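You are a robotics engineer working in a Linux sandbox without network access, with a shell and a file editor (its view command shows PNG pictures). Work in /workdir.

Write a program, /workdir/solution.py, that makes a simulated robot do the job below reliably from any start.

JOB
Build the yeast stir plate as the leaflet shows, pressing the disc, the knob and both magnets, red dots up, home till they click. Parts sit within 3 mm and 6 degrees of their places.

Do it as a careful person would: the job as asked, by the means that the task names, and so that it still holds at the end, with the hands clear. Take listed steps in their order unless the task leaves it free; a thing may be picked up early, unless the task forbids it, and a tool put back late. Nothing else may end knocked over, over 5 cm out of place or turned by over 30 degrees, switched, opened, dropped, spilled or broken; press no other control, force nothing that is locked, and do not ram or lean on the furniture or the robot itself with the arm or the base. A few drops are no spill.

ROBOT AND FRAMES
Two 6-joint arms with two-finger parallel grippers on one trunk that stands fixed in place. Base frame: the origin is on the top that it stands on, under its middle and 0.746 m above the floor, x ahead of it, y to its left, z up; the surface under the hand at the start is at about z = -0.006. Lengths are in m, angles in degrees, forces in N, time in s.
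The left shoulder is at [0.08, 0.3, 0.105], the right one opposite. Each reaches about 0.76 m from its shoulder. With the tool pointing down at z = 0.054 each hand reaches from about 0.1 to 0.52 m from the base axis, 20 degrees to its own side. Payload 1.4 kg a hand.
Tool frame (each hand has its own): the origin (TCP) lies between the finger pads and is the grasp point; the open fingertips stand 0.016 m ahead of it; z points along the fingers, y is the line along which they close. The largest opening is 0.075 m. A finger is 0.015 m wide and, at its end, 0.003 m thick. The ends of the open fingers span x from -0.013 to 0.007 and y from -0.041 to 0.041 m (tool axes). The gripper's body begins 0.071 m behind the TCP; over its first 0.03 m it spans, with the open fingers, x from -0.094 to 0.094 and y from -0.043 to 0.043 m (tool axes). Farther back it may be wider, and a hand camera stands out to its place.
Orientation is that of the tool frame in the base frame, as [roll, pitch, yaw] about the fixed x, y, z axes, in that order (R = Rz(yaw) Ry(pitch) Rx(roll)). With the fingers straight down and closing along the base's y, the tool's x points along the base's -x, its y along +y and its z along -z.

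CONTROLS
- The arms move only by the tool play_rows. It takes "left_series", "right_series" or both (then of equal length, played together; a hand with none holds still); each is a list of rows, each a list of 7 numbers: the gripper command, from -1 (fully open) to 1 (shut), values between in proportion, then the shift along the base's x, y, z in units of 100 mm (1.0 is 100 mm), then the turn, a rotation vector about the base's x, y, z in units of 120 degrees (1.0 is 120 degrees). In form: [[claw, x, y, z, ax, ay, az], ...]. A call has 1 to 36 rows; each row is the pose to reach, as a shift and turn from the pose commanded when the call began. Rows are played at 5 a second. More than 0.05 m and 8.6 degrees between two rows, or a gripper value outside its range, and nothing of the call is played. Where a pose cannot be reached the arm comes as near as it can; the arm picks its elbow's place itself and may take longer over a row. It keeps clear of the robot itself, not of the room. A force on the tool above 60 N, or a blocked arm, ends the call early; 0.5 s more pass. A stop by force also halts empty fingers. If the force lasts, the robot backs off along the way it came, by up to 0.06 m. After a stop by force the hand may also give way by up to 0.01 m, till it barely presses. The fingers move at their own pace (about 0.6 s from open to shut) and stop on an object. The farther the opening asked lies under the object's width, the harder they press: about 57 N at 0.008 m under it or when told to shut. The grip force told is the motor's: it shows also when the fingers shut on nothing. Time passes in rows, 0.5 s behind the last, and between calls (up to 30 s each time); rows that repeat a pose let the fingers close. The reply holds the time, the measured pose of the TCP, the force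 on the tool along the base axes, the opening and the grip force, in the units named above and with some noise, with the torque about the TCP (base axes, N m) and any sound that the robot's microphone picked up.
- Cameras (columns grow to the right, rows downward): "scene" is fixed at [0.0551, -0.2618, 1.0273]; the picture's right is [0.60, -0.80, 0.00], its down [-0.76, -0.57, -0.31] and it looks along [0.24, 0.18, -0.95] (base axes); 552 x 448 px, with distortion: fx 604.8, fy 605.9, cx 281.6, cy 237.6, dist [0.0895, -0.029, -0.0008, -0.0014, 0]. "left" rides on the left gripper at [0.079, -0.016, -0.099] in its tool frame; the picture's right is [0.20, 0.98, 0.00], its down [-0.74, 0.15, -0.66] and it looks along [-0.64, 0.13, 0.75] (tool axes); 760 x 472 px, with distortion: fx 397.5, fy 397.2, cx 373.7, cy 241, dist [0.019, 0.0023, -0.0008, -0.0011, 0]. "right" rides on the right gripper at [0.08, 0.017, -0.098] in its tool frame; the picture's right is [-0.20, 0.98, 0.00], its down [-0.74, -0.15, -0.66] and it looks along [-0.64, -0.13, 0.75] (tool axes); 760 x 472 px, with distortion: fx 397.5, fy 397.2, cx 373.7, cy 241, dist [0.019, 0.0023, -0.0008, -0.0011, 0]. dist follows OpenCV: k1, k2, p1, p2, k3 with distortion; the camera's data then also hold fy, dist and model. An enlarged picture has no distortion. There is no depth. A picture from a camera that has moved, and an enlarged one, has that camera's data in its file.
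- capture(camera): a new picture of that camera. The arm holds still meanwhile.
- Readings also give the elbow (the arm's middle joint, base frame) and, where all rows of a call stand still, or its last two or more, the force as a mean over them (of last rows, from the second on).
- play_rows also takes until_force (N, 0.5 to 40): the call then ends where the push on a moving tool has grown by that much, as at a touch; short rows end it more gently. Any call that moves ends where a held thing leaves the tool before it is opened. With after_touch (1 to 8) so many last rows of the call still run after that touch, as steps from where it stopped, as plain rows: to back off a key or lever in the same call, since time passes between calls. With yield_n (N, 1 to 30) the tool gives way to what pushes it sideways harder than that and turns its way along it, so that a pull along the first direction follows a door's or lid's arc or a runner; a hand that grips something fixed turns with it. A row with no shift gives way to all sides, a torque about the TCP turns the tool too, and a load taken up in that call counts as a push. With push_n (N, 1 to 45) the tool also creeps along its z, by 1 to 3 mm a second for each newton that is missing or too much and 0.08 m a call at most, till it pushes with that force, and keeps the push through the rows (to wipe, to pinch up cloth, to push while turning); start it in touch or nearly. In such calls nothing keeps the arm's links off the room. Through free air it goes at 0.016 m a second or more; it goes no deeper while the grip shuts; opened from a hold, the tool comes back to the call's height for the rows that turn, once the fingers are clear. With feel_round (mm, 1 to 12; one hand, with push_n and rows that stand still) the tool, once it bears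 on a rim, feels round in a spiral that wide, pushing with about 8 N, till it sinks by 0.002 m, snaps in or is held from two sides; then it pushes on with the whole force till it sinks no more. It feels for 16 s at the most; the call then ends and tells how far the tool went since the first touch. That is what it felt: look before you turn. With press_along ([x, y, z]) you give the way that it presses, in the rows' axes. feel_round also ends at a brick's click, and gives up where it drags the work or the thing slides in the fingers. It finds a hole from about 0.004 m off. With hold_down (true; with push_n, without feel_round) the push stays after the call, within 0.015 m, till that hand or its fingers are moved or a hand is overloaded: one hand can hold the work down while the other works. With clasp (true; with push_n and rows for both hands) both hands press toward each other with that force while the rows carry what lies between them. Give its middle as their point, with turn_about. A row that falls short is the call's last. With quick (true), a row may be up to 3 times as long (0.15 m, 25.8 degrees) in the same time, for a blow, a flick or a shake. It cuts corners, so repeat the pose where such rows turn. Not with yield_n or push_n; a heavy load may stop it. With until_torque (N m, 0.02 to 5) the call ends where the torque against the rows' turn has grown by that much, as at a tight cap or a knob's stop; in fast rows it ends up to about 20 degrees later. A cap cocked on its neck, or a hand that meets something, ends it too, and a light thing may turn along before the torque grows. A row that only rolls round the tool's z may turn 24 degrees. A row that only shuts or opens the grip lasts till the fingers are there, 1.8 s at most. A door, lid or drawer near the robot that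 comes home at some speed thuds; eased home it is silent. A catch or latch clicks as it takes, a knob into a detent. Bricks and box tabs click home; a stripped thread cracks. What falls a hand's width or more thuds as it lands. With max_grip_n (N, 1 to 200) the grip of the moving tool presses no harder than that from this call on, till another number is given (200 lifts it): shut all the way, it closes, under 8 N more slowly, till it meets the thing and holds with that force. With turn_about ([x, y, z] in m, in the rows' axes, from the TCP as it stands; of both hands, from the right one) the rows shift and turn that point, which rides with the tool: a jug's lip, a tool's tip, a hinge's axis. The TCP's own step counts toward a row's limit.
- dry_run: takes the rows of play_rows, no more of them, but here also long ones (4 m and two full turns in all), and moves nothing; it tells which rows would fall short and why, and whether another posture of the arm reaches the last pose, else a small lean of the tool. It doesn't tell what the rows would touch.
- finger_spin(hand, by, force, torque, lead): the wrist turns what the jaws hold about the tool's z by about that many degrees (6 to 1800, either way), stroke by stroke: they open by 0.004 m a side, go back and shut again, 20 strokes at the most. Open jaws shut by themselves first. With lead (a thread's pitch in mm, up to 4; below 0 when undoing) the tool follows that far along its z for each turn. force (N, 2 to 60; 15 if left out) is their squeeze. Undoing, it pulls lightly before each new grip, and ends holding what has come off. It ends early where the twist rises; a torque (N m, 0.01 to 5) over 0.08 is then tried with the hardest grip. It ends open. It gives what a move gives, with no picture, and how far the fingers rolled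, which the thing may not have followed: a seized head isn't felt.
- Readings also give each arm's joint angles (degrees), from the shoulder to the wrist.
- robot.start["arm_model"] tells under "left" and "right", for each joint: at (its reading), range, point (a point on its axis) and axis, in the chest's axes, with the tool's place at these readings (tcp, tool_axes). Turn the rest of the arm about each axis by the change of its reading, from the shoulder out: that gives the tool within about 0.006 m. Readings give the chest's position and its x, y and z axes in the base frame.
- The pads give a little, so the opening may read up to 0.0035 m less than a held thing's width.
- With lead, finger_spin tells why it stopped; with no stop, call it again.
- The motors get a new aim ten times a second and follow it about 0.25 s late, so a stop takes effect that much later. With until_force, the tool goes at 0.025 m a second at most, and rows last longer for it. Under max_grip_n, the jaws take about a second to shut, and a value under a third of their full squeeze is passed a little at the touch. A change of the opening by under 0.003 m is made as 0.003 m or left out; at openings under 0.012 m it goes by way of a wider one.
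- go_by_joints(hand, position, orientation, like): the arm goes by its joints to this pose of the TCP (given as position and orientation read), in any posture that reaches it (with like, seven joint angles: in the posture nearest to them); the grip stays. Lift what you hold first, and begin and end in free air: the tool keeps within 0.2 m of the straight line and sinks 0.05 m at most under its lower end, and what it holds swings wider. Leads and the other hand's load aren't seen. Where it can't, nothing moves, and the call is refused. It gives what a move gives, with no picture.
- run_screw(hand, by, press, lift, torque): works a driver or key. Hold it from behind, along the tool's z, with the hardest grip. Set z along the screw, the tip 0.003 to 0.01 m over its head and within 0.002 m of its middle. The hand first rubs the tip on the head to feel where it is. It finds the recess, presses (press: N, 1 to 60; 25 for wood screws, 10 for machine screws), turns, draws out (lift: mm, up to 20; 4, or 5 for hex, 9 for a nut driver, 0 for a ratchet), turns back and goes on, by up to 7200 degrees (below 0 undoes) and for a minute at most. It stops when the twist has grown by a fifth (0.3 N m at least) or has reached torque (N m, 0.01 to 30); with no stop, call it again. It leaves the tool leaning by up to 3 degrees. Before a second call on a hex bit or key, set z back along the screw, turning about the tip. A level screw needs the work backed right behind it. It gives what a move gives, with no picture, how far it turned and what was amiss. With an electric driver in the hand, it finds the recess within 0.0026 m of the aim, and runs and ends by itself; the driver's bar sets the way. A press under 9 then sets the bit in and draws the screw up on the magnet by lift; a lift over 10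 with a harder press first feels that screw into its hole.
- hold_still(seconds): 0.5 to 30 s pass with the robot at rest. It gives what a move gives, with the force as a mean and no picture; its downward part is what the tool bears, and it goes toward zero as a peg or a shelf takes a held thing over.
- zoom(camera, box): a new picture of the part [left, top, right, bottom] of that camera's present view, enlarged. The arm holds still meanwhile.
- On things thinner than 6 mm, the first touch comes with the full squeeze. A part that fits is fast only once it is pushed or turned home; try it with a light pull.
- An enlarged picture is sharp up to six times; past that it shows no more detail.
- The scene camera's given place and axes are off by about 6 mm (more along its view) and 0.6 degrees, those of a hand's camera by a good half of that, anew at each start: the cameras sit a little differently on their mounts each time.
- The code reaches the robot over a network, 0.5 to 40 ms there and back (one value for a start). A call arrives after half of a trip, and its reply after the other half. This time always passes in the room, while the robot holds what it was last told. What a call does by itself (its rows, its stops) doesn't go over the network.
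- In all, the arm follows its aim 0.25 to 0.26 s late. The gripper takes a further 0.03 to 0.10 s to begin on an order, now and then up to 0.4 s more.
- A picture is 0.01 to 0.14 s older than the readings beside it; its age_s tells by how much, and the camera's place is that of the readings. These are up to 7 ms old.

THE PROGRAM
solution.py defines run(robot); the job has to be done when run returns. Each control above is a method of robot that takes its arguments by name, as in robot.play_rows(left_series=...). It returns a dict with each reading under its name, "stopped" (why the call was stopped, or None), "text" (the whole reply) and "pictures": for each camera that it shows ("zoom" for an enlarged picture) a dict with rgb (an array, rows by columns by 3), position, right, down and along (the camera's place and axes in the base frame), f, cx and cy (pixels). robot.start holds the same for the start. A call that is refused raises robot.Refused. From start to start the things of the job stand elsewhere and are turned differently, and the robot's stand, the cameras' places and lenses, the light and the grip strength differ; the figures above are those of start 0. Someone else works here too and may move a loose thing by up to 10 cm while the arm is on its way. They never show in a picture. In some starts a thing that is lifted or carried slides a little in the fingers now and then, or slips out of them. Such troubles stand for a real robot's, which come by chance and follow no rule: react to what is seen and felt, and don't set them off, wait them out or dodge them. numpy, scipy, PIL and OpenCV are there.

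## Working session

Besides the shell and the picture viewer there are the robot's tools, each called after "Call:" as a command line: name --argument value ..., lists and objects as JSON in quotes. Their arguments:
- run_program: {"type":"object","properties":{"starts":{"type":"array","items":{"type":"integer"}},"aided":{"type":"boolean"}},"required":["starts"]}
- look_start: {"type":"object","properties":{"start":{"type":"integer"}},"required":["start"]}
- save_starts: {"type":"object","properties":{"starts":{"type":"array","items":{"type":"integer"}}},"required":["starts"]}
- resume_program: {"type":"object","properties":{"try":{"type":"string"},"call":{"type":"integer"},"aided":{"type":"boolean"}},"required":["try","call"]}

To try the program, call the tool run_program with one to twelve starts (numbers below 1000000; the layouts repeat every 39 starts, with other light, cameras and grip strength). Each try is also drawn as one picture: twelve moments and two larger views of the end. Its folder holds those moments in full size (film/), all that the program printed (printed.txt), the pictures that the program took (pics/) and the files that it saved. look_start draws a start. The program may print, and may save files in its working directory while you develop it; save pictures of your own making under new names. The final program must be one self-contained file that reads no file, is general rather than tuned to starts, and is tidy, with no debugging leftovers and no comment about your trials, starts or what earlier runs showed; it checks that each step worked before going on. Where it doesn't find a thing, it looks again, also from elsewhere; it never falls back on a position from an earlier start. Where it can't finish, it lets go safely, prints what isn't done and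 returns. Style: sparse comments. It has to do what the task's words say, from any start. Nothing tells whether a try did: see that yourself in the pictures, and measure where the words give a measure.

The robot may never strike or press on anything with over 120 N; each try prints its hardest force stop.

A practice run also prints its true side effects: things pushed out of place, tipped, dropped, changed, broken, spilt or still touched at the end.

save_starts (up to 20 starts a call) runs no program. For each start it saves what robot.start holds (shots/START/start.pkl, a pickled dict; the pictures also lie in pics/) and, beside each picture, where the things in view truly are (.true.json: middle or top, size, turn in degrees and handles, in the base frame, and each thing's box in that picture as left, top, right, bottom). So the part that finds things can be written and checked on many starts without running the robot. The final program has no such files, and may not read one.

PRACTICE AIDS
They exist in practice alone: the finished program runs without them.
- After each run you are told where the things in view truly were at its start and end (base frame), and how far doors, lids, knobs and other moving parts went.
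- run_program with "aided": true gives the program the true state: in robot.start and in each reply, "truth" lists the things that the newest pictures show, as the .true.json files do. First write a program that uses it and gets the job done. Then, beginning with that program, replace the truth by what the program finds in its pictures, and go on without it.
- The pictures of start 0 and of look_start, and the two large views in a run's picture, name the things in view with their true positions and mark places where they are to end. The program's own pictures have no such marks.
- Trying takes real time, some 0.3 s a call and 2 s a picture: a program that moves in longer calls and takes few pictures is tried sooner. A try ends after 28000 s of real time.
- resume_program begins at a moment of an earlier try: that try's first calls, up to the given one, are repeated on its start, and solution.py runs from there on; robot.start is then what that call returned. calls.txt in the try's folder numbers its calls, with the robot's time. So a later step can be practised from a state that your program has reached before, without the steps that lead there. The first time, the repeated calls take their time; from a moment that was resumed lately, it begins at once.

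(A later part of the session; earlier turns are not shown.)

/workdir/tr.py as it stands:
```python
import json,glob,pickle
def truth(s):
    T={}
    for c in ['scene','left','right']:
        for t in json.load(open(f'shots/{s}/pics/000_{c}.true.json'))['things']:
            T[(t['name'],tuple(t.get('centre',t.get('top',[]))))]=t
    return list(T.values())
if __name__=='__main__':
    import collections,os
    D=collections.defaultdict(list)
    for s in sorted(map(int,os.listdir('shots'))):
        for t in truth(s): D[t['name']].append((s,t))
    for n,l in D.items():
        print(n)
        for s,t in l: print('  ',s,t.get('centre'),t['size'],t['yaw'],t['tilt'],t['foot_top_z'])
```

```bash
cd /workdir && cat src/f_room.py src/h_arm.py
```

```text
# --------------------------------------------------------------- clearance

ROOMY = 30 * MM
FINGER_SECTIONS = np.array([(16.4, -6, 2.5), (10, -13, 4), (-2, -25, 7), (-17, -42, 16), (-24, -50, 20), (-40, -88, 27)])


def box_corners(x0, x1, y0, y1, z0, z1):
    return np.array([(x, y, z) for x in (x0, x1) for y in (y0, y1) for z in (z0, z1)], float)


def post_corners(x, y, radius, top):
    a = np.arange(10) * np.pi / 5
    return np.array([(x + radius * np.cos(b), y + radius * np.sin(b), z) for b in a for z in (-0.02, top)])


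def finger_balls():
    """Balls (x, y, z, radius) over one finger's skin, with y from its inner face."""
    balls = []
    for z in (16.4, 13.5, 10.5, 7.5, 4.5, 1.5, -2, -5.5, -9, -13, -17, -21, -25, -30, -35, -40):
        back, thick = (np.interp(-z, -FINGER_SECTIONS[:, 0], FINGER_SECTIONS[:, k]) for k in (1, 2))
        radius = (16.4 - z) / 20
        for x in np.linspace(back, 7, 5):
            balls.append((x, thick * (0.5 if x == back else 1), z, radius))
        balls += [(back, 0, z, radius), (7, 0, z, radius)]
    return np.array(balls) * MM


FINGER_BALLS = finger_balls()
PALM_BALLS = np.array([(x, y, -58, 22) for x in (-74, -42, -10) for y in (-30, 0, 30)]
                      + [(-44, 0, z, 36) for z in (-95, -130)]) * MM


def hand_balls(hand, opening):
    """Balls that cover the gripper and its camera, in the tool's frame."""
    finger = FINGER_BALLS + [0, opening / 2, 0, 0]
    side = 18 if hand == "right" else -18
    camera = [(87, side, -107, 19)] + [(x, side / 2, -116, 13) for x in (5, 25, 45, 65)]
    return np.vstack([finger, finger * [1, -1, 1, 1], PALM_BALLS, np.array(camera) * MM])


def link_balls(hand, q):
    """Balls that cover the upper arm (the first six), the forearm and the wrist, in the base frame."""
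    _, (_, shoulder, elbow, knuckle, wrist, _), axes = chain(hand, q)
    crook = elbow + 0.06 * rot(-axes[2] * (np.pi / 2 - FOREARM_BEND)) @ unit(knuckle - elbow)
    balls = [(*(shoulder + t * (elbow - shoulder)), 0.042) for t in np.linspace(0, 1, 6)]
    balls += [(*(crook + t * (knuckle - crook)), 0.045) for t in np.linspace(0, 1, 6)]
    return np.array(balls + [(*wrist, 0.04), (*(wrist - 0.05 * axes[4]), 0.04)])


def moved_balls(T, balls):
    return np.column_stack([apply(T, balls[:, :3]), balls[:, 3]])


def hand_hulls(T, opening):
    """Corners of convex pieces round the fingers and the palm, to tell what they hide."""
    hulls = [box_corners(-90, 9, -50, 50, -90, -42) * MM]
    for a in (-1, 1):
        for sections in (FINGER_SECTIONS[:3], FINGER_SECTIONS[2:5], FINGER_SECTIONS[4:]):
            hulls.append([(x * MM, a * (opening / 2 + y * MM), z * MM) for z, back, thick in sections
                          for x, y in ((back, 0), (7, 0), (7, thick), (back / 2, thick))])
        hulls.append(box_corners(-0.088, 0.008, a * opening / 2, a * (opening / 2 + 0.03), -0.075, -0.04))
    return [apply(T, corners) for corners in hulls]


def arm_hulls(hand, q, opening):
    """Corners of convex pieces round a whole arm."""
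    T = chain(hand, q)[0]
    links, gripper = link_balls(hand, q), moved_balls(T, hand_balls(hand, opening))
    spikes = np.vstack([np.eye(3), -np.eye(3), unit(box_corners(-1, 1, -1, 1, -1, 1))]) * 1.15
    groups = [links[[0, 5]], links[[5, 6]], links[[6, 11]], links[11:], gripper[-7:-5], gripper[-5:]]
    return [(g[:, None, :3] + g[:, None, 3:] * spikes).reshape(-1, 3) for g in groups] \
        + [np.vstack([gripper[:-16, :3], apply(T, box_corners(-0.092, 0.008, -0.065, 0.065, -0.08, -0.04))])]


class Obstacle:
    """Convex solids to keep a margin from."""

    def __init__(self, corners, margin, solids=None):
        self.solids = solids or [hull_planes(corners)]
        self.planes = np.concatenate(self.solids)
        self.first = np.cumsum([0] + [len(s) for s in self.solids[:-1]])
        self.corners, self.margin = corners, margin
        self.middle, self.half = (corners.max(0) + corners.min(0)) / 2, np.ptp(corners, axis=0) / 2

    def clearance(self, balls, least=ROOMY):
        near = balls[(np.abs(balls[:, :3] - self.middle) - self.half).max(1) - balls[:, 3] < least + self.margin]
        if not len(near):
            return least
        heights = np.maximum.reduceat(near[:, :3] @ self.planes[:, :3].T + self.planes[:, 3], self.first, axis=1)
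        return min(float((heights.min(1) - near[:, 3]).min()) - self.margin, least)


def clearance(obstacles, balls, least=ROOMY):
    for obstacle in obstacles:
        least = obstacle.clearance(balls, least)
    return least


def stand_obstacles():
    """The arms' feet and the foot of the camera's pole."""
    obstacles = [Obstacle(post_corners(0, 0, 0.055, 0.1), 5 * MM), Obstacle(post_corners(0, 0, 0.05, 0.6), 10 * MM)]
    for x, y, _ in ARM_BASE.values():
        obstacles.append(Obstacle(box_corners(x - 0.04, x + 0.04, y - 0.102, y + 0.102, -0.02, 0.012), 3 * MM))
        obstacles.append(Obstacle(post_corners(x, y, 0.05, 0.15), 15 * MM))
    return obstacles


# -------------------------------------------------------------------- arms

OPEN = 0.075


class Setback(Exception):
    """A step did not go as planned."""


class Arm:
    """One arm. Poses are true ones, as the cameras measure them, unless they are called aims."""

    def __init__(self, bench, hand):
        self.bench, self.world, self.hand = bench, bench.world, hand
        self.aim, self.opening, self.load = self.read, OPEN, None

    @property
    def read(self):
        return read_pose(self.bench.reply, self.hand)

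    @property
    def joints(self):
        return self.world.true_joints(self.hand, self.read)

    @property
    def T(self):
        return chain(self.hand, self.joints)[0]

    @property
    def force(self):
        return np.array(self.bench.reply[self.hand + "_force"])

    @property
    def width(self):
        return self.bench.reply[self.hand + "_grip_width"]

    def motor_angles(self, q):
        return q - self.world.joint_error(self.hand, q - self.world.joint_error(self.hand, q))

    def limited(self, q):
        motors = self.motor_angles(q)
        return q + np.clip(motors, JOINT_LOW + DEG, JOINT_HIGH - DEG) - motors

    def aim_for(self, T):
        return chain(self.hand, self.motor_angles(solve_joints(self.hand, T, stretch=True)))[0]

    def play(self, aims, **options):
        """Plays one row for each aim; returns why it stopped early, if it did."""
        claw = float(np.clip(1 - 2 * self.opening / OPEN, -1, 1))
        for first in range(0, len(aims), 36):
            batch = aims[first:first + 36]
            rows = [[claw, *(shift * 10).tolist(), *(turn / (120 * DEG)).tolist()]
                    for shift, turn in (gap(self.aim, aim) for aim in batch)]
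            reply = self.bench.take(self.bench.robot.play_rows(**{self.hand + "_series": rows}, **options))
            self.aim = batch[-1]
            if reply["stopped"] or "push_n" in options or "commanded pose is now" in reply["text"]:
                self.aim = self.read
                return reply["stopped"]
        return None

    def slide(self, aim, step=15 * MM, rest=1, **options):
        shift, turn = gap(self.aim, aim)
        count = int(max(norm(shift) / step, norm(turn) / (6 * DEG))) + 1
        return self.play([blend(self.aim, aim, (k + 1) / count) for k in range(count)] + [aim] * rest, **options)

    def rise(self, height, step=15 * MM):
        q = self.limited(solve_joints(self.hand, shifted(self.T, height * EZ), stretch=True))
        return self.slide(chain(self.hand, self.motor_angles(q))[0], step)

    def settle(self, T, within=0.5 * MM, tries=6):
        """Nudges the aim till the tool rests at the pose in spite of friction."""
        for k in range(tries):
            shift, turn = gap(self.T, T)
            if norm(shift * [1, 1, 0.5]) < within and norm(turn) < 0.5 * DEG + 10 * within:
                return
            gain = 0.65 if k else 0.9
            if self.slide(pose(self.aim[:3, 3] + gain * shift, rot(gain * turn) @ self.aim[:3, :3]), rest=0):
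                break
            if norm(gap(self.aim, self.read)[0]) > 10 * MM:
                break
        if norm(gap(self.T, T)[0]) > within + 3 * MM:
            raise Setback("the hand does not get to its place")

    def set_opening(self, opening, **options):
        rows = 2 + int(abs(opening - self.width) / 0.025)
        self.opening = min(opening, OPEN)
        self.play([self.aim] * rows, **options)

    def room(self, q, opening, obstacles, load=None):
        """Least clearance of the arm, and of the balls of its load, from the obstacles and from itself."""
        T = chain(self.hand, q)[0]
        gripper, links = moved_balls(T, hand_balls(self.hand, opening)), link_balls(self.hand, q)
        apart = np.linalg.norm(gripper[-16:, None, :3] - links[:10, :3], axis=2) - gripper[-16:, 3:] - links[:10, 3]
        balls = np.vstack([gripper, links[3:]] + ([] if load is None else [moved_balls(T, load)]))
        return clearance(obstacles, balls, min(float(apart.min()) - 5 * MM, ROOMY))

    def sweep(self, waypoints):
        """Joint angles at short, even steps along the waypoints."""
        steps = [waypoints[0]]
        for a, b in zip(waypoints, waypoints[1:]):
            poses = [chain(self.hand, a + t * (b - a))[0] for t in np.linspace(0, 1, 5)]
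            longest = max(max(norm(s) / 0.016, norm(t) / (3.8 * DEG)) for s, t in map(gap, poses, poses[1:]))
            steps += list(np.linspace(a, b, int(4 * longest) + 2)[1:])
        return steps

    def route(self, T, opening):
        """The lowest way to a pose that clears everything: up, across and down."""
        obstacles = self.bench.obstacles(self, rough=True)
        load = self.load.balls() if self.load else None
        columns = []
        for end in (self.T, T):
            column = [self.limited(solve_joints(self.hand, shifted(end, 0.02 * k * EZ), stretch=True)) for k in range(9)]
            columns.append([(q, self.room(q, opening, obstacles, load)) for q in column])
        wanted = min(8 * MM, *(max(room for _, room in column) - MM for column in columns))
        levels = [[k for k, (_, room) in enumerate(column) if room > wanted] for column in columns]
        best = (-1, None)
        for tuck in (0, 0.35, 0.8):
            for i, j in sorted(itertools.product(*levels), key=lambda pair: sum(pair) + 0.1 * max(pair))[:40:1 + 4 * (tuck > 0)]:
                a, b = columns[0][i][0], columns[1][j][0]
                drawn_in = [q + tuck * (TUCKED - q) * [0, 1, 1, 1, 1, 0] for q in (a, b)] if tuck else []
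                least = ROOMY
                across = self.sweep([a, *drawn_in, b])
                for q in across[2::4] + across[::4] + across[1::2]:
                    least = min(least, self.room(q, opening, obstacles, load))
                    if least < best[0]:
                        break
                if least > best[0]:
                    best = least, [q for q, _ in columns[0][:i + 1]] + drawn_in + [q for q, _ in columns[1][j::-1]]
                if least > wanted:
                    return self.sweep(best[1])
        if best[0] < min(wanted, 0) - 5 * MM:
            raise Setback("no free way for the arm")
        return self.sweep(best[1])

    def travel(self, T, opening=None):
        opening = self.opening if opening is None else min(opening, OPEN)
        steps = self.route(T, max(opening, self.width))
        self.opening = opening
        steps = steps[:2] + steps[2:-2:2] + steps[-2:] + steps[-1:]
        aims = [chain(self.hand, self.motor_angles(q))[0] for q in steps]
        if self.play([blend(self.aim, aims[1], 0.5)] + aims[1:]):
            raise Setback("the arm was stopped on its way")
        self.aim = blend(self.aim, self.read, 0.5)

    def park(self):
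        """Folds the arm over its foot, turned as far aside as there is room."""
        obstacles = self.bench.obstacles(self, rough=True)
        outward = 1 if self.hand == "left" else -1
        folded = [np.array([outward * angle, *TUCKED[1:]]) for angle in np.radians(np.arange(40, -41, -10))]
        q = max(folded, key=lambda q: self.room(q, OPEN, obstacles))
        if np.abs(q - self.joints).max() > 8 * DEG:
            self.travel(chain(self.hand, q)[0])


TUCKED = np.radians([0, -9, 21, 78, 0, 0])
```

```bash
cd /workdir && cat src/j_bench.py
```

```text
# --------------------------------------------------------------- the bench

SHAPES = {"case": case_shape(), "top": top_shape(), "fan": fan_shape(), "block": block_shape(), "board": board_shape(),
          "disc": disc_shape(), "knob": knob_shape(), "magnet": magnet_shape()}

# colour and its height, radii of the coloured core and of a ring without it, share filled, turns to try, least score
Signs = namedtuple("Signs", "cue height core ring fill turns score")
SIGNS = {"case": Signs("slate", 25, 50, (125, 150), 1, range(0, 360, 6), 0.58),
         "top": Signs("white", 10, 45, (100, 120), 1, range(0, 90, 6), 0.6),
         "fan": Signs("black", 12, 22, (52, 66), 1, range(0, 90, 10), 0.62),
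         "block": Signs("green", 28, 22, (45, 60), 0.12, range(0, 180, 10), 0.55),
         "disc": Signs("orange", 10, 16, (34, 44), 1, range(0, 180, 20), 0.65),
         "knob": Signs("red", 19, 6, (14, 22), 1, range(1), 0.66)}

UPRIGHT = np.eye(4)
LYING = pose(EZ * MAGNET_RADIUS) @ spin(np.pi / 2, EX) @ pose(-EZ * MAGNET_HEIGHT / 2)
HEADLONG = pose(EZ * MAGNET_HEIGHT) @ spin(np.pi, EX)
IN_BLOCK = pose(EZ * 6 * MM)


def resized(T, scale):
    return pose(T[:3, 3] * scale, T[:3, :3])


class Thing:
    """Something of the kit: on a spot of the table, or carried by another thing or by an arm."""

    def __init__(self, world, kind):
        self.world, self.kind, self.shape = world, kind, SHAPES[kind]
        self.spot, self.rest = None, UPRIGHT
        self.carrier, self.offset = None, None
        self.missing, self.fitted = True, False

    @property
    def T(self):
        if isinstance(self.carrier, Arm):
            return self.carrier.T @ self.offset
        if self.carrier:
            return self.carrier.T @ resized(self.offset, self.world.scale)
        return self.world.resting(*self.world.x[self.spot], self.rest)

    @property
    def root(self):
        return self.carrier.root if isinstance(self.carrier, Thing) else self

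    @property
    def on_table(self):
        return self.root.spot is not None

    def stand(self, T, rest=UPRIGHT, shift=50, turn=30):
        flat = T @ inv(resized(rest, self.world.scale))
        self.spot, self.rest = self.world.new_spot(*flat[:2, 3], yaw_of(flat), shift, turn), rest
        self.carrier, self.missing = None, False

    def ride(self, carrier, offset):
        self.spot, self.carrier, self.offset, self.missing = None, carrier, offset, False

    def corners(self, T=None):
        return apply(self.T if T is None else T, self.shape.corners * self.world.scale)

    def middle(self):
        return apply(self.T, (self.shape.corners.max(0) + self.shape.corners.min(0)) * self.world.scale / 2)

    def balls(self, T=None):
        """Balls along its edges, in its carrier's frame or at the given pose."""
        edges = self.shape.samples[::1 + len(self.shape.samples) // 300, :3]
        points = np.vstack([edges, self.shape.corners[ConvexHull(self.shape.corners).vertices]]) * self.world.scale
        return np.column_stack([apply(self.offset if T is None else T, points), np.full(len(points), MM)])


class Bench:
    """The robot, its cameras, and what they have shown of the table."""

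    def __init__(self, robot):
        self.robot, self.reply, self.clicks = robot, robot.start, 0
        self.world = World(robot.start)
        self.arms = [Arm(self, hand) for hand in HANDS]
        self.things = [Thing(self.world, kind) for kind in (*SHAPES, "magnet")]
        self.case, self.top, self.fan, self.block, self.board, self.disc, self.knob, *self.magnets = self.things
        self.board.ride(self.block, IN_BLOCK)
        self.chip_votes, self.no_magnets, self.leaflet = 0.0, [], None
        self.stand = stand_obstacles()
        self.palettes = {source: Palette() for source in ("scene", *HANDS)}
        self.lenses = {source: View(robot.start["pictures"][source]) for source in self.palettes}

    def take(self, reply):
        self.reply = reply
        self.clicks += "click" in reply["text"]
        dbg_reply(reply)  #D
        return reply

    def riders(self, thing):
        """The things that sit on this one, with their poses in its frame."""
        direct = [(other, other.offset) for other in self.things if other.carrier is thing]
        return direct + [(upper, T @ offset) for other, T in direct for upper, offset in self.riders(other)]

    def body(self, thing):
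        return thing.shape.joined([(other.shape, T) for other, T in self.riders(thing)])

    def obstacles(self, arm=None, rough=False, without=()):
        x, y, yaw, width = self.leaflet
        wall = apply(flat_pose(x, y, 0, yaw), box_corners(-0.6, 0.6, width * LEAFLET_DEPTH, 1, -1, 1))
        found = self.stand + [Obstacle(leaflet_corners(*self.leaflet), 12 * MM), Obstacle(wall, 15 * MM)]
        for thing in self.things:
            if thing.on_table and thing not in without:
                solids = None if rough else moved_solids(thing.T, thing.shape.solids, self.world.scale)
                found.append(Obstacle(thing.corners(), 4 * MM if rough else MM, solids))
        if rough:
            found.append(Obstacle(box_corners(-2, 2, -2, 2, -1, self.world.table), 4 * MM))
            for other in self.arms:
                if other is not arm:
                    found += [Obstacle(hull, 5 * MM) for hull in arm_hulls(other.hand, other.joints, other.width)]
        return found

    # pictures

    def view(self, source, picture):
        """A picture with the hulls of the robot and a mask of the pixels that they leave free."""
        view = self.world.view(source, picture)
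        view.hulls = []
        for arm in self.arms:
            view.hulls += hand_hulls(arm.T, arm.width) if arm.hand == source else arm_hulls(arm.hand, arm.joints, arm.width)
        view.mask = open_mask(view, view.hulls)
        view.robot = [hull_planes(hull, 0.5 * MM) for hull in view.hulls]
        view.cues = None
        return view

    def cues(self, view):
        view.cues = view.cues or self.palettes[view.source].cues(view)
        return view.cues

    def overview(self, source):
        return self.view(source, self.robot.capture(camera=source)["pictures"][source])

    def close_up(self, arm, points, border=6 * MM):
        lens = self.lenses[arm.hand]
        lens.T = arm.T @ self.world.mount(arm.hand)
        uv = lens.project((points[:, None] + box_corners(-1, 1, -1, 1, 0, 0)[::2] * border).reshape(-1, 3))
        uv = np.clip(uv, 0, lens.size)
        half = lens.size / 2 * np.clip((np.ptp(uv, axis=0) / lens.size).max(), 1 / 5, 0.95)
        middle = np.clip((uv.min(0) + uv.max(0)) / 2, half, lens.size - half)
        box = [*(middle - half).tolist(), *(middle + half).tolist()]
        return self.view(arm.hand, self.robot.zoom(camera=arm.hand, box=box)["pictures"]["zoom"])

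    def mosaic(self):
        w, h = self.lenses["scene"].size.tolist()
        boxes = [[w * u, h * v, w * (u + 0.35), h * (v + 0.35)] for v in (0, 0.325, 0.65) for u in (0, 0.325, 0.65)]
        return self.view("scene", stitched([self.robot.zoom(camera="scene", box=box)["pictures"]["zoom"] for box in boxes]))

    def others(self, thing):
        own = [thing] + [other for other, _ in self.riders(thing)]
        return [other for other in self.things
                if other not in own and not other.root.missing and (other.on_table or other.root.carrier)]

    def blockers(self, view, thing):
        solids = view.robot + [hull_planes(leaflet_corners(*self.leaflet))]
        for other in self.others(thing):
            solids += moved_solids(other.T, other.shape.solids, self.world.scale)
        return solids

    def bare_mask(self, view, thing):
        """Pixels that show the table, unless this thing is there."""
        hulls = [leaflet_corners(*self.leaflet)] + [foot.corners for foot in self.stand if foot.corners[:, 2].max() < 0.2]
        return view.mask & open_mask(view, hulls + [other.corners() for other in self.others(thing)])

    # getting to know the cameras

    def learn_leaflet(self, view):
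        place, score = find_leaflet(view, view.mask, self.world.table)
        dbg("leaflet", place, score)  #D
        if score > 0.5:
            self.leaflet = place

    def learn_colours(self, view):
        self.palettes[view.source].learn(view, view.mask, leaflet_corners(*self.leaflet), self.world.table)

    def learn_mount(self, arm, view):
        """Finds out from the fingers in its picture how a hand's camera sits."""
        fingers, tool = finger_shape(arm.width / 2 / MM), arm.T
        shifts = level_shifts(10 * MM, MM, np.arange(-6, 7, 3) * MM) @ view.T[:3, :3].T
        fits = [fit_shape([view], fingers, T, 1, leeway(3, 0.35), anchor=tool)
                for T in [tool] + search_shape(view, fingers, [tool], 1, shifts, MM)]
        best = max(fits, key=lambda fit: fit.score)
        dbg("fingers", arm.hand, best.score, (inv(tool) @ best.T)[:3, 3] / MM)  #D
        if best.score > 0.65:
            self.note(view, best)
        return best.score > 0.65

    def note(self, view, fit, thing=None):
        self.world.note(view, fit, *((thing.spot, thing.rest) if thing else ()))
        self.world.solve()
        before, view.T = view.T, self.world.camera(view.source, view.given)
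        change = view.T @ inv(before)
        view.robot = moved_solids(change, view.robot)
        return view.T @ resized(inv(before) @ fit.T, self.world.scale / fit.scale)

    # finding things

    def share_in_sight(self, view, thing, T=None):
        T, shape = thing.T if T is None else T, thing.shape
        if view.focal[0] * MM < 0.6 * norm(T[:3, 3] - view.T[:3, 3]):
            return 0.0
        points = apply(T, np.vstack([shape.samples[::3, :3], shape.corners[::3]]) * self.world.scale)
        seen = view.inside(view.project(points), 4) & ((points - view.T[:3, 3]) @ view.T[:3, 2] > 0.03)
        return float((seen & ~hidden(self.blockers(view, thing), points, view.T[:3, 3])).mean())

    def convincing(self, view, thing, fit, blockers, count):
        signs = SIGNS[thing.kind]
        paint = painted_share(view, self.cues(view)[signs.cue], self.body(thing), fit, blockers)
        dbg_fit(self, view, thing, fit, blockers, paint)  #D
        return fit.score > signs.score and fit.count > count * len(thing.shape.samples) and paint > 0.35

    def confirm(self, view, thing):
        """Looks for a thing of the table where it should be; returns its pose as this view shows it, or None."""
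        spread = self.world.expected_spread(view, thing.spot, thing.rest)
        if thing.kind == "magnet":
            radius = float(np.clip(3 * np.sqrt(spread[0, 0] + spread[1, 1]), 8 * MM, 30 * MM))
            return self.sight_magnet(view, thing, thing.middle(), radius)
        blockers = self.blockers(view, thing)
        fit = sight(view, self.body(thing), thing.T, self.world.scale, spread, blockers)
        if not self.convincing(view, thing, fit, blockers, 0.1):
            return None
        misfit = np.concatenate(gap(thing.T, fit.T))
        if misfit @ np.linalg.solve(spread + np.linalg.inv(leeway(1, 1))[:6, :6], misfit) > 30:
            dbg("  shifted", thing.kind, misfit[:3] / MM, misfit[3:] / DEG)  #D
            thing.stand(fit.T)
        return self.accept(view, thing, fit)

    def accept(self, view, thing, fit):
        T = self.note(view, fit, thing)
        thing.missing = False
        if self.board.carrier is thing is self.block:
            self.read_chips(view, T)
        return T

    def chip_evidence(self, view, T):
        """Above 0 where the board at this pose shows its chips on the side where they belong."""
        board, total = self.board.shape, 0.0
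        spots = np.array(list(itertools.product((-12, -9, -6, 6, 9, 12), (-4.0,), (13, 15.5, 18)))) * MM
        for sign, side in ((1, T), (-1, T @ spin(np.pi))):
            eye = apply(inv(side), view.T[:3, 3]) / self.world.scale
            points = apply(side, spots[~hidden(board.solids, spots, eye)] * self.world.scale)
            uv = view.project(points[~hidden(self.blockers(view, self.board), points, view.T[:3, 3])])
            uv = uv[view.inside(uv)]
            if len(uv):
                dark = sample(self.cues(view)["black"] - self.cues(view)["green"], uv[None])
                total += sign * float(dark.sum()) / len(spots) * ramp(-unit(eye)[1], 0.15, 0.5)
        return total

    def read_chips(self, view, block_pose):
        evidence = self.chip_evidence(view, block_pose @ resized(self.board.offset, self.world.scale))
        dbg("  chips", evidence, self.chip_votes)  #D
        self.chip_votes += evidence
        if self.chip_votes < 0:
            self.chip_votes, self.board.offset = -self.chip_votes, self.board.offset @ spin(np.pi)

    def sight_magnet(self, view, magnet, middle, radius, least=0.55):
        """Tries all the ways in which a magnet can rest near that place."""
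        world = self.world
        rests = [(LYING, yaw) for yaw in np.radians(np.arange(0, 360, 10))] + [(UPRIGHT, 0), (HEADLONG, 0)]
        poses = [world.resting(*middle[:2], yaw, rest) for rest, yaw in rests]
        matches = match_magnet(view, self.cues(view), self.bare_mask(view, magnet), poses, world.scale, radius)
        scores = np.array([score for score, _ in matches])
        scores[-1] -= 0.1
        known = magnet.spot is not None and not magnet.missing
        k = int(np.argmax(scores + [0.03 * known * (T[:3, 2] @ (magnet.T[:3, 2] if known else EZ)) for T in poses]))
        (rest, yaw), ray = rests[k], matches[k][1]
        dbg_magnet(self, view, middle, scores, k, poses[k], ray)  #D
        if scores[k] < least:
            return None
        if rest is LYING:
            weights = np.maximum(scores[(k + np.arange(-3, 4)) % 36] - scores[k] + 0.04, 0)
            yaw += 10 * DEG * (weights @ np.arange(-3, 4)) / weights.sum()
        elif known:
            yaw = world.x[magnet.spot][2]
        height = apply(poses[k], EZ * world.scale * MAGNET_HEIGHT / 2)[2]
        place = view.T[:3, 3] + ray * (height - view.T[2, 3]) / ray[2]
        T = world.resting(*place[:2], yaw, rest)
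        if not known or rest is not magnet.rest or T[:3, 2] @ magnet.T[:3, 2] < 0.9 or norm(place - middle) > 5 * MM:
            magnet.stand(T, rest)
            magnet.dot_seen = False
        rival = scores[(k + 18) % 36] if rest is LYING else 0
        magnet.dot_seen |= scores[k] > max(rival + 0.08, 0.7)
        information = leeway(1000, 6 if rest is LYING else 100)
        information[:3, :3] += (np.eye(3) - np.outer(ray, ray)) / (0.7 * MM) ** 2
        return self.accept(view, magnet, Fit(T, world.scale, information=information))

    def discover(self, view, thing):
        """Looks for a thing all over the picture."""
        world, cues, mask = self.world, self.cues(view), self.bare_mask(view, thing)
        if thing.kind == "magnet":
            glint = np.maximum(cues["grey"], cues["red"])
            for score, place in blobs(view, glint, mask, world.table + 8 * MM, 5, (14, 22), 0.7, 6):
                a = np.arange(0, 2 * np.pi, 0.2)
                around = place + 17 * MM * np.c_[np.cos(a), np.sin(a)] @ view.T[:3, :2].T
                alone = sample(np.maximum(glint, cues["green"]), view.project(around)[None]).mean() < 0.2
                tried = any(norm(place - other) < 15 * MM for other in self.no_magnets)
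                if score > 0.5 and alone and not tried and self.sight_magnet(view, thing, place, 8 * MM, 0.62) is not None:
                    return
            return
        signs, shape, blockers = SIGNS[thing.kind], self.body(thing), self.blockers(view, thing)
        centre = (shape.corners.max(0) + shape.corners.min(0)) * [0.5, 0.5, 0]
        for _, place in blobs(view, cues[signs.cue], mask, world.table + signs.height * MM, *signs[2:5]):
            trial = copy.copy(world)
            spread = trial.expected_spread(view, trial.new_spot(*place[:2], 0, 50, 360), UPRIGHT)
            fit = sight(view, shape, flat_pose(*place[:2], world.table, 0), world.scale, spread, blockers,
                        (signs.core / 2 + 10) * MM + norm(centre) / 2, np.radians(signs.turns))
            if self.convincing(view, thing, fit, blockers, 0.2) and self.share_in_sight(view, thing, fit.T) > 0.6:
                thing.stand(fit.T)
                self.chip_votes *= thing is not self.block
                self.accept(view, thing, fit)
                return

    def loose(self):
        return [thing for thing in self.things if not thing.carrier and thing is not self.board]

    def register(self, view):
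        """Brings all that a wide picture shows into the books."""
        dbg("register", view.source)  #D
        self.learn_colours(view)
        for thing in self.loose():
            if thing.spot is not None and not thing.missing:
                share = self.share_in_sight(view, thing)
                if share > (0.95 if thing.kind == "magnet" else 0.55) and self.confirm(view, thing) is None and share > 0.9:
                    thing.missing = True
        for thing in self.loose():
            if thing.missing:
                self.discover(view, thing)
        dbg_state(self)  #D
```

```bash
cd /workdir && cat src/k_plan.py; cat tmp/p1.py
```

```text
# ---------------------------------------------------------------- planning

HOVER = 45 * MM
PAD = np.array([0.5, 0, 11.4]) * MM

# G is the tool's pose in the thing's frame; wide is the opening on the way down
Grip = namedtuple("Grip", "G width wide cost")
Move = namedtuple("Move", "cost arm grip goal")

# where a part belongs on its parent (mm), how many ways round it fits, and how far above that it starts to enter
Seat = namedtuple("Seat", "parent places ways entry clicks")
SEATS = {"board": Seat("case", [(0, 47.1, 6)], 1, 20, False),
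         "fan": Seat("case", [(0, 0, 10)], 4, 23, False),
         "disc": Seat("fan", [(0, 0, 18)], 2, 5.5, True),
         "magnet": Seat("disc", [(-14.5, 0, 6), (14.5, 0, 6)], 1, 6, True),
         "top": Seat("case", [(0, 0, 43.5)], 4, 6.5, False),
         "knob": Seat("case", [(0, -92.1, 31)], 1, 11, True)}
ROUND = ("magnet", "knob")


def grip_at(point, yaw, tilt, width, slack=9, cost=0.0):
    """The grip whose fingertips reach down to the point (m); angles in degrees, slack in mm a side."""
    pad_height = (5 * np.cos(tilt * DEG) + 6.5 * abs(np.sin(tilt * DEG))) * MM
    G = pose(np.array(point) + pad_height * EZ, pointing_down(yaw * DEG, tilt * DEG)) @ pose(-PAD)
    return Grip(G, width, min(width + 2 * slack * MM, OPEN), cost + (9 - slack) / 5)


def grips(thing):
    s = thing.world.scale * MM
    tilts = [(tilt, abs(tilt) / 25) for tilt in (0, 12, -12, 24, -24, 35, 44)]
    if thing.rest is LYING:
        back = inv(resized(LYING, thing.world.scale))
        flat = [grip_at((0, 0, 1.5 * MM), yaw, tilt, 12 * s, slack, cost)
                for yaw in (90, -90) for tilt, cost in tilts for slack in (9, 4)]
        return [grip._replace(G=back @ grip.G) for grip in flat]
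    if thing.kind == "case":
        walls = [((-62.2, -15), 90), ((62.2, -15), 90), ((0, -62.2), 0), ((0, 62.2), 0)]
        return [grip_at(np.array([*place, 34]) * s, yaw + flip, tilt, 3.7 * s, 9, cost + (place[1] > 0))
                for place, yaw in walls for flip in (0, 180) for tilt, cost in tilts]
    tip, width, step = {"board": (25, 1.6, 180), "fan": (5, 60, 90), "disc": (3, 48, 15), "magnet": (8.5, 12, 15),
                        "top": (11.5, 57.8, 15), "knob": (5, 27.4, 15)}[thing.kind]
    return [grip_at((0, 0, tip * s), yaw, tilt, width * s, 9, cost) for yaw in range(0, 360, step) for tilt, cost in tilts]


def raising_grips(magnet):
    """Slanted grips on a lying magnet, from the side of its dot."""
    s, back = magnet.world.scale * MM, inv(resized(LYING, magnet.world.scale))
    flat = [grip_at((0, -along * s, 1.5 * MM), yaw, tilt, 12 * s, slack, cost) for slack in (9, 4)
            for yaw, tilt, along, cost in ((90, 44, 3, 0), (-90, -29, 1.5, 0.5))]
    return [grip._replace(G=back @ grip.G) for grip in flat]


def effort(arm, T, opening, obstacles, hover=HOVER):
    """How awkward it is to come straight down to this tool pose; infinite where it can't be done."""
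    joints, margin = [], 1.0
    for height in (0, hover):
        q = solve_joints(arm.hand, shifted(T, height * EZ))
        if joint_margin(q) < -5 * DEG:
            return np.inf
        joints.append(q)
        margin = min(margin, joint_margin(arm.motor_angles(q)))
    gripper = moved_balls(T, hand_balls(arm.hand, opening))
    if margin < 2 * DEG or (gripper[:, 2] - gripper[:, 3]).min() < arm.world.table:
        return np.inf
    room = ROOMY
    for t in (0, 0.25, 1):
        room = min(room, arm.room(joints[0] + t * (joints[1] - joints[0]), opening, obstacles))
        if room < 0:
            return np.inf
    return float(ramp(np.array(margin), 14 * DEG, 0) + 1.5 * ramp(np.array(room), 8 * MM, 0))


def cheapest(moves, extra):
    """The move with the least cost once the extra cost is added, or None."""
    best = None
    for move in sorted(moves, key=lambda m: m.cost):
        if best and move.cost >= best.cost - 0.05:
            break
        cost = move.cost + extra(move)
        if cost < (best.cost if best else np.inf):
            best = move._replace(cost=cost)
    return best


def feasible(moves, extra):
    priced = (move._replace(cost=move.cost + extra(move)) for move in moves)
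    return [move for move in priced if np.isfinite(move.cost)]


class Planner:
    """Chooses arm, grip and, where no grip serves both ends of a move, a stop on the table."""

    def __init__(self, bench):
        self.bench, self.world = bench, bench.world
        self.random, self.jitter = np.random.default_rng(0), 0.0
        self.footing = [base[:2] for base in ARM_BASE.values()]

    def moves(self, some_grips, goal=None):
        return [Move(grip.cost + self.jitter * self.random.random(), arm, grip, goal)
                for arm in self.bench.arms for grip in some_grips]

    def taking(self, thing, T=None):
        """The cost of taking the thing at that pose, for each move."""
        T, obstacles = thing.T if T is None else T, self.bench.obstacles(without=[thing])
        return lambda move, at=T: effort(move.arm, at @ move.grip.G, move.grip.wide, obstacles)

    def parent(self, part):
        return getattr(self.bench, SEATS[part.kind].parent)

    def seats(self, part):
        """The free poses at which the part belongs, in its parent's frame."""
        seat, parent = SEATS[part.kind], self.parent(part)
        taken = [other.offset[:3, 3] for other in self.bench.things if other.carrier is parent and other is not part]
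        square_up = -yaw_of(parent.offset) if part.kind == "disc" else 0
        return [pose(np.array(place) * MM) @ spin(square_up + 2 * np.pi * k / seat.ways)
                for place in seat.places for k in range(seat.ways)
                if all(norm(np.array(place) * MM - other) > 8 * MM for other in taken)]

    def seating(self, part, some_grips, case_pose=None):
        """The moves that can end with the part in its seat, with the case where it is or at another pose."""
        bench, scale = self.bench, self.world.scale
        base, obstacles = self.parent(part).T, bench.obstacles(without=[part])
        if case_pose is not None:
            base, body = case_pose @ inv(bench.case.T) @ base, bench.body(bench.case)
            obstacles = bench.obstacles(without=[part] + [t for t in bench.things if t.root is bench.case])
            obstacles.append(Obstacle(apply(case_pose, body.corners * scale), MM, moved_solids(case_pose, body.solids, scale)))
        hover = (SEATS[part.kind].entry + 25) * MM
        return feasible([move for seat in self.seats(part) for move in self.moves(some_grips, seat)], lambda move: effort(
            move.arm, base @ resized(move.goal, scale) @ move.grip.G, move.grip.width + 7 * MM, obstacles, hover))

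    def direct(self, part, endings):
        """The best move that takes the part from where it is to its seat."""
        if part.kind in ROUND:
            best = {}
            for move in sorted(endings, key=lambda m: -m.cost):
                best[move.arm, round(move.grip.G[2, 0], 2)] = move
            endings = [move._replace(grip=move.grip._replace(G=spin(a) @ move.grip.G), goal=move.goal @ spin(-a))
                       for move in best.values() for a in np.radians(np.arange(0, 360, 15))]
        return cheapest(endings, self.taking(part)), endings

    def stops(self, thing, rest, turns):
        """Free poses on the table for the thing, the nearest and roomiest first."""
        bench, here = self.bench, thing.middle()
        self.footing += [other.middle()[:2] for other in bench.things if other.on_table]
        edges = hull_planes(np.vstack([self.footing, leaflet_corners(*bench.leaflet)[:, :2]]))
        places = table_grid(0.02, 0)[5:30, 10:-10, :2].reshape(-1, 2) + self.random.random(2) * 0.02
        places = places[(places @ edges[:, :2].T + edges[:, 2]).max(1) < 0.02]
        obstacles = [Obstacle(o.corners, o.margin) for o in bench.obstacles(without=[thing] + [t for t, _ in bench.riders(thing)])]
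        radius = np.ptp(thing.shape.corners[:, :2], axis=0).min() / 2
        rooms = np.array([clearance(obstacles, np.array([[x, y, self.world.table + 5 * MM, radius]]), 0.07) for x, y in places])
        costs = 3 * np.linalg.norm(places - here[:2], axis=1) + ramp(rooms, 0.07, 0)
        now = self.world.x[thing.spot][2]
        order = sorted((cost + 0.3 * abs(wrap(turn)), *place, now + turn)
                       for cost, place, room in zip(costs, places, rooms) if room > 12 * MM for turn in turns)
        balls = thing.balls(np.eye(4))
        for cost, x, y, yaw in order:
            T = self.world.resting(x, y, yaw, rest)
            yield cost, T, lambda at=T: clearance(obstacles, moved_balls(at, balls)) > 10 * MM

    def transfer(self, thing, some_grips, arms, sequel, rest=None, step=30):
        """The best move to a stop on the table within reach of one of the arms; sequel prices what follows there."""
        taking = self.taking(thing)
        starts = feasible(self.moves(some_grips), taking)
        if not starts:
            return None
        found, began = [], time.process_time()
        for cost, T, free in self.stops(thing, thing.rest if rest is None else rest, np.radians(np.arange(0, 360, step))):
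            spans = {arm: norm((T[:3, 3] - ARM_BASE[arm.hand])[:2]) for arm in self.bench.arms}
            if not any(0.17 < spans[arm] < 0.44 for arm in arms) or not any(spans[move.arm] < 0.6 for move in starts):
                continue
            move = free() and cheapest(starts, lambda m: taking(m, T))
            cost += move.cost + sequel(T) if move else np.inf
            if np.isfinite(cost):
                found.append(move._replace(cost=cost, goal=T))
            if len(found) >= 25 or time.process_time() - began > (5 if found else 40):
                break
        dbg("transfer", thing.kind, len(starts), len(found), time.process_time() - began)  #D
        return min(found, key=lambda m: m.cost, default=None)

    def price(self, moves, extra):
        best = cheapest(moves, extra)
        return best.cost if best else np.inf

    def handing_over(self, part, endings):
        taking = self.taking(part)
        return self.transfer(part, grips(part), {move.arm for move in endings},
                             lambda T: self.price(endings, lambda move: taking(move, T)))

    def raising(self, magnet, endings):
        """The move that leaves a lying magnet nearly upright, or else one to where that can be done."""
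        lean = 17 * DEG
        leaning = pose(EZ * 5.2 * MM * np.sin(lean)) @ spin(lean, EX)
        taking, slanted = self.taking(magnet), raising_grips(magnet)

        def afterwards(T):
            return min(self.price(endings, lambda move: taking(move, pose(T[:3, 3] * [1, 1, 0] + self.world.table * EZ))), 3)

        for arms in ({move.arm for move in endings}, self.bench.arms):
            move = self.transfer(magnet, slanted, arms, afterwards, leaning)
            if move:
                return move, UPRIGHT
        options = self.moves(slanted)
        return self.transfer(magnet, grips(magnet), self.bench.arms,
                             lambda T: self.price(options, lambda move: taking(move, T))), LYING

    def case_cost(self, T):
        """How awkward the case is to work in at this pose."""
        spans = np.array([np.linalg.norm(apply(T, [(0, 0, 0), (0, -0.092, 0)])[:, :2] - base[:2], axis=1)
                          for base in ARM_BASE.values()])
        strain = np.maximum(ramp(spans, np.array([0.41, 0.45]), np.array([0.47, 0.53])), ramp(spans, 0.19, 0.15)).max(1)
        return float(4 * strain.min() + 0.7 * strain.max())

    def shifting_case(self, part):
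        """The move that brings the case to where this part can be put in."""
        case, takes = self.bench.case, feasible(self.moves(grips(part)), self.taking(part))

        def afterwards(T):
            if part.kind != "board":
                return self.case_cost(T)
            endings = self.seating(part, [move.grip for move in takes], T)
            return self.case_cost(T) + min((end.cost + take.cost for end in endings for take in takes
                                            if end.arm is take.arm and end.grip is take.grip), default=np.inf)

        return self.transfer(case, grips(case), self.bench.arms, afterwards, step=20)
import sys; sys.path.insert(0,'/workdir')
from dev import *
import tr
class R: pass
def setup(s):
    r=R();r.start=pickle.load(open(f'shots/{s}/start.pkl','rb'));B=Bench(r);T=tr.truth(s)+tr.truth(s+39);sc=true_scale(T);W=B.world
    W.x[0]=sc;W.x[1]=T[0]['foot_top_z'][0];seen=set();mi=0
    for t in T:
        k=SHORT.get(t['name']);key=(k,tuple(np.round(t['centre'],2)))
        if key in seen: continue
        seen.add(key)
        if k=='leaflet': B.leaflet=np.array([*apply(true_pose(t,1),(0,-t['size'][1]/2,0))[:2],t['yaw']*DEG,t['size'][0]])
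        elif k=='magnet':
            if mi<2: B.magnets[mi].stand(W.resting(*t['centre'][:2],t['yaw']*DEG,LYING),LYING);mi+=1
        elif k in SIGNS: getattr(B,k).stand(true_pose(t,sc))
    return B
def tilt(m): return m.arm.hand[0]+'%.1f'%m.cost
if __name__=='__main__':
  DBG['out']=open('/dev/null','w')
  for s in map(int,sys.argv[1:]):
    B=setup(s);P=Planner(B);o=[];t0=time.time()
    for part in (B.board,B.fan,B.disc,*B.magnets,B.top,B.knob):
        o.append(' '+part.kind[:3]+':')
        for it in range(4):
            up=copy.copy(part);up.rest=UPRIGHT
            E=P.seating(part,grips(up))
            if part.rest is LYING:
                m,rest=P.raising(part,P.direct(up,E)[1])
                if not m: o.append('FAIL');break
                o.append(('up' if rest is UPRIGHT else 'mv')+tilt(m)+',');part.stand(m.goal if rest is LYING else pose(m.goal[:3,3]),rest);continue
            m,E=P.direct(part,E)
            if part is B.board and it==0 and (not m or m.cost>2 or P.case_cost(B.case.T)>2):
                c=P.shifting_case(part)
                if c: o.append('CASE%s(%.0fmm,%.0f),'%(tilt(c),norm(c.goal[:3,3]-B.case.T[:3,3])/MM,wrap(yaw_of(c.goal)-yaw_of(B.case.T))/DEG));B.case.stand(c.goal);continue
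                o.append('noCASE,')
            if m: o.append(tilt(m));break
            m=part is not B.board and P.handing_over(part,E)
            if not m: o.append('FAIL');break
            o.append('mv'+tilt(m)+',');part.stand(m.goal)
        part.ride(P.parent(part),P.seats(part)[0])
    print(s,''.join(o),round(time.time()-t0),flush=True)
```

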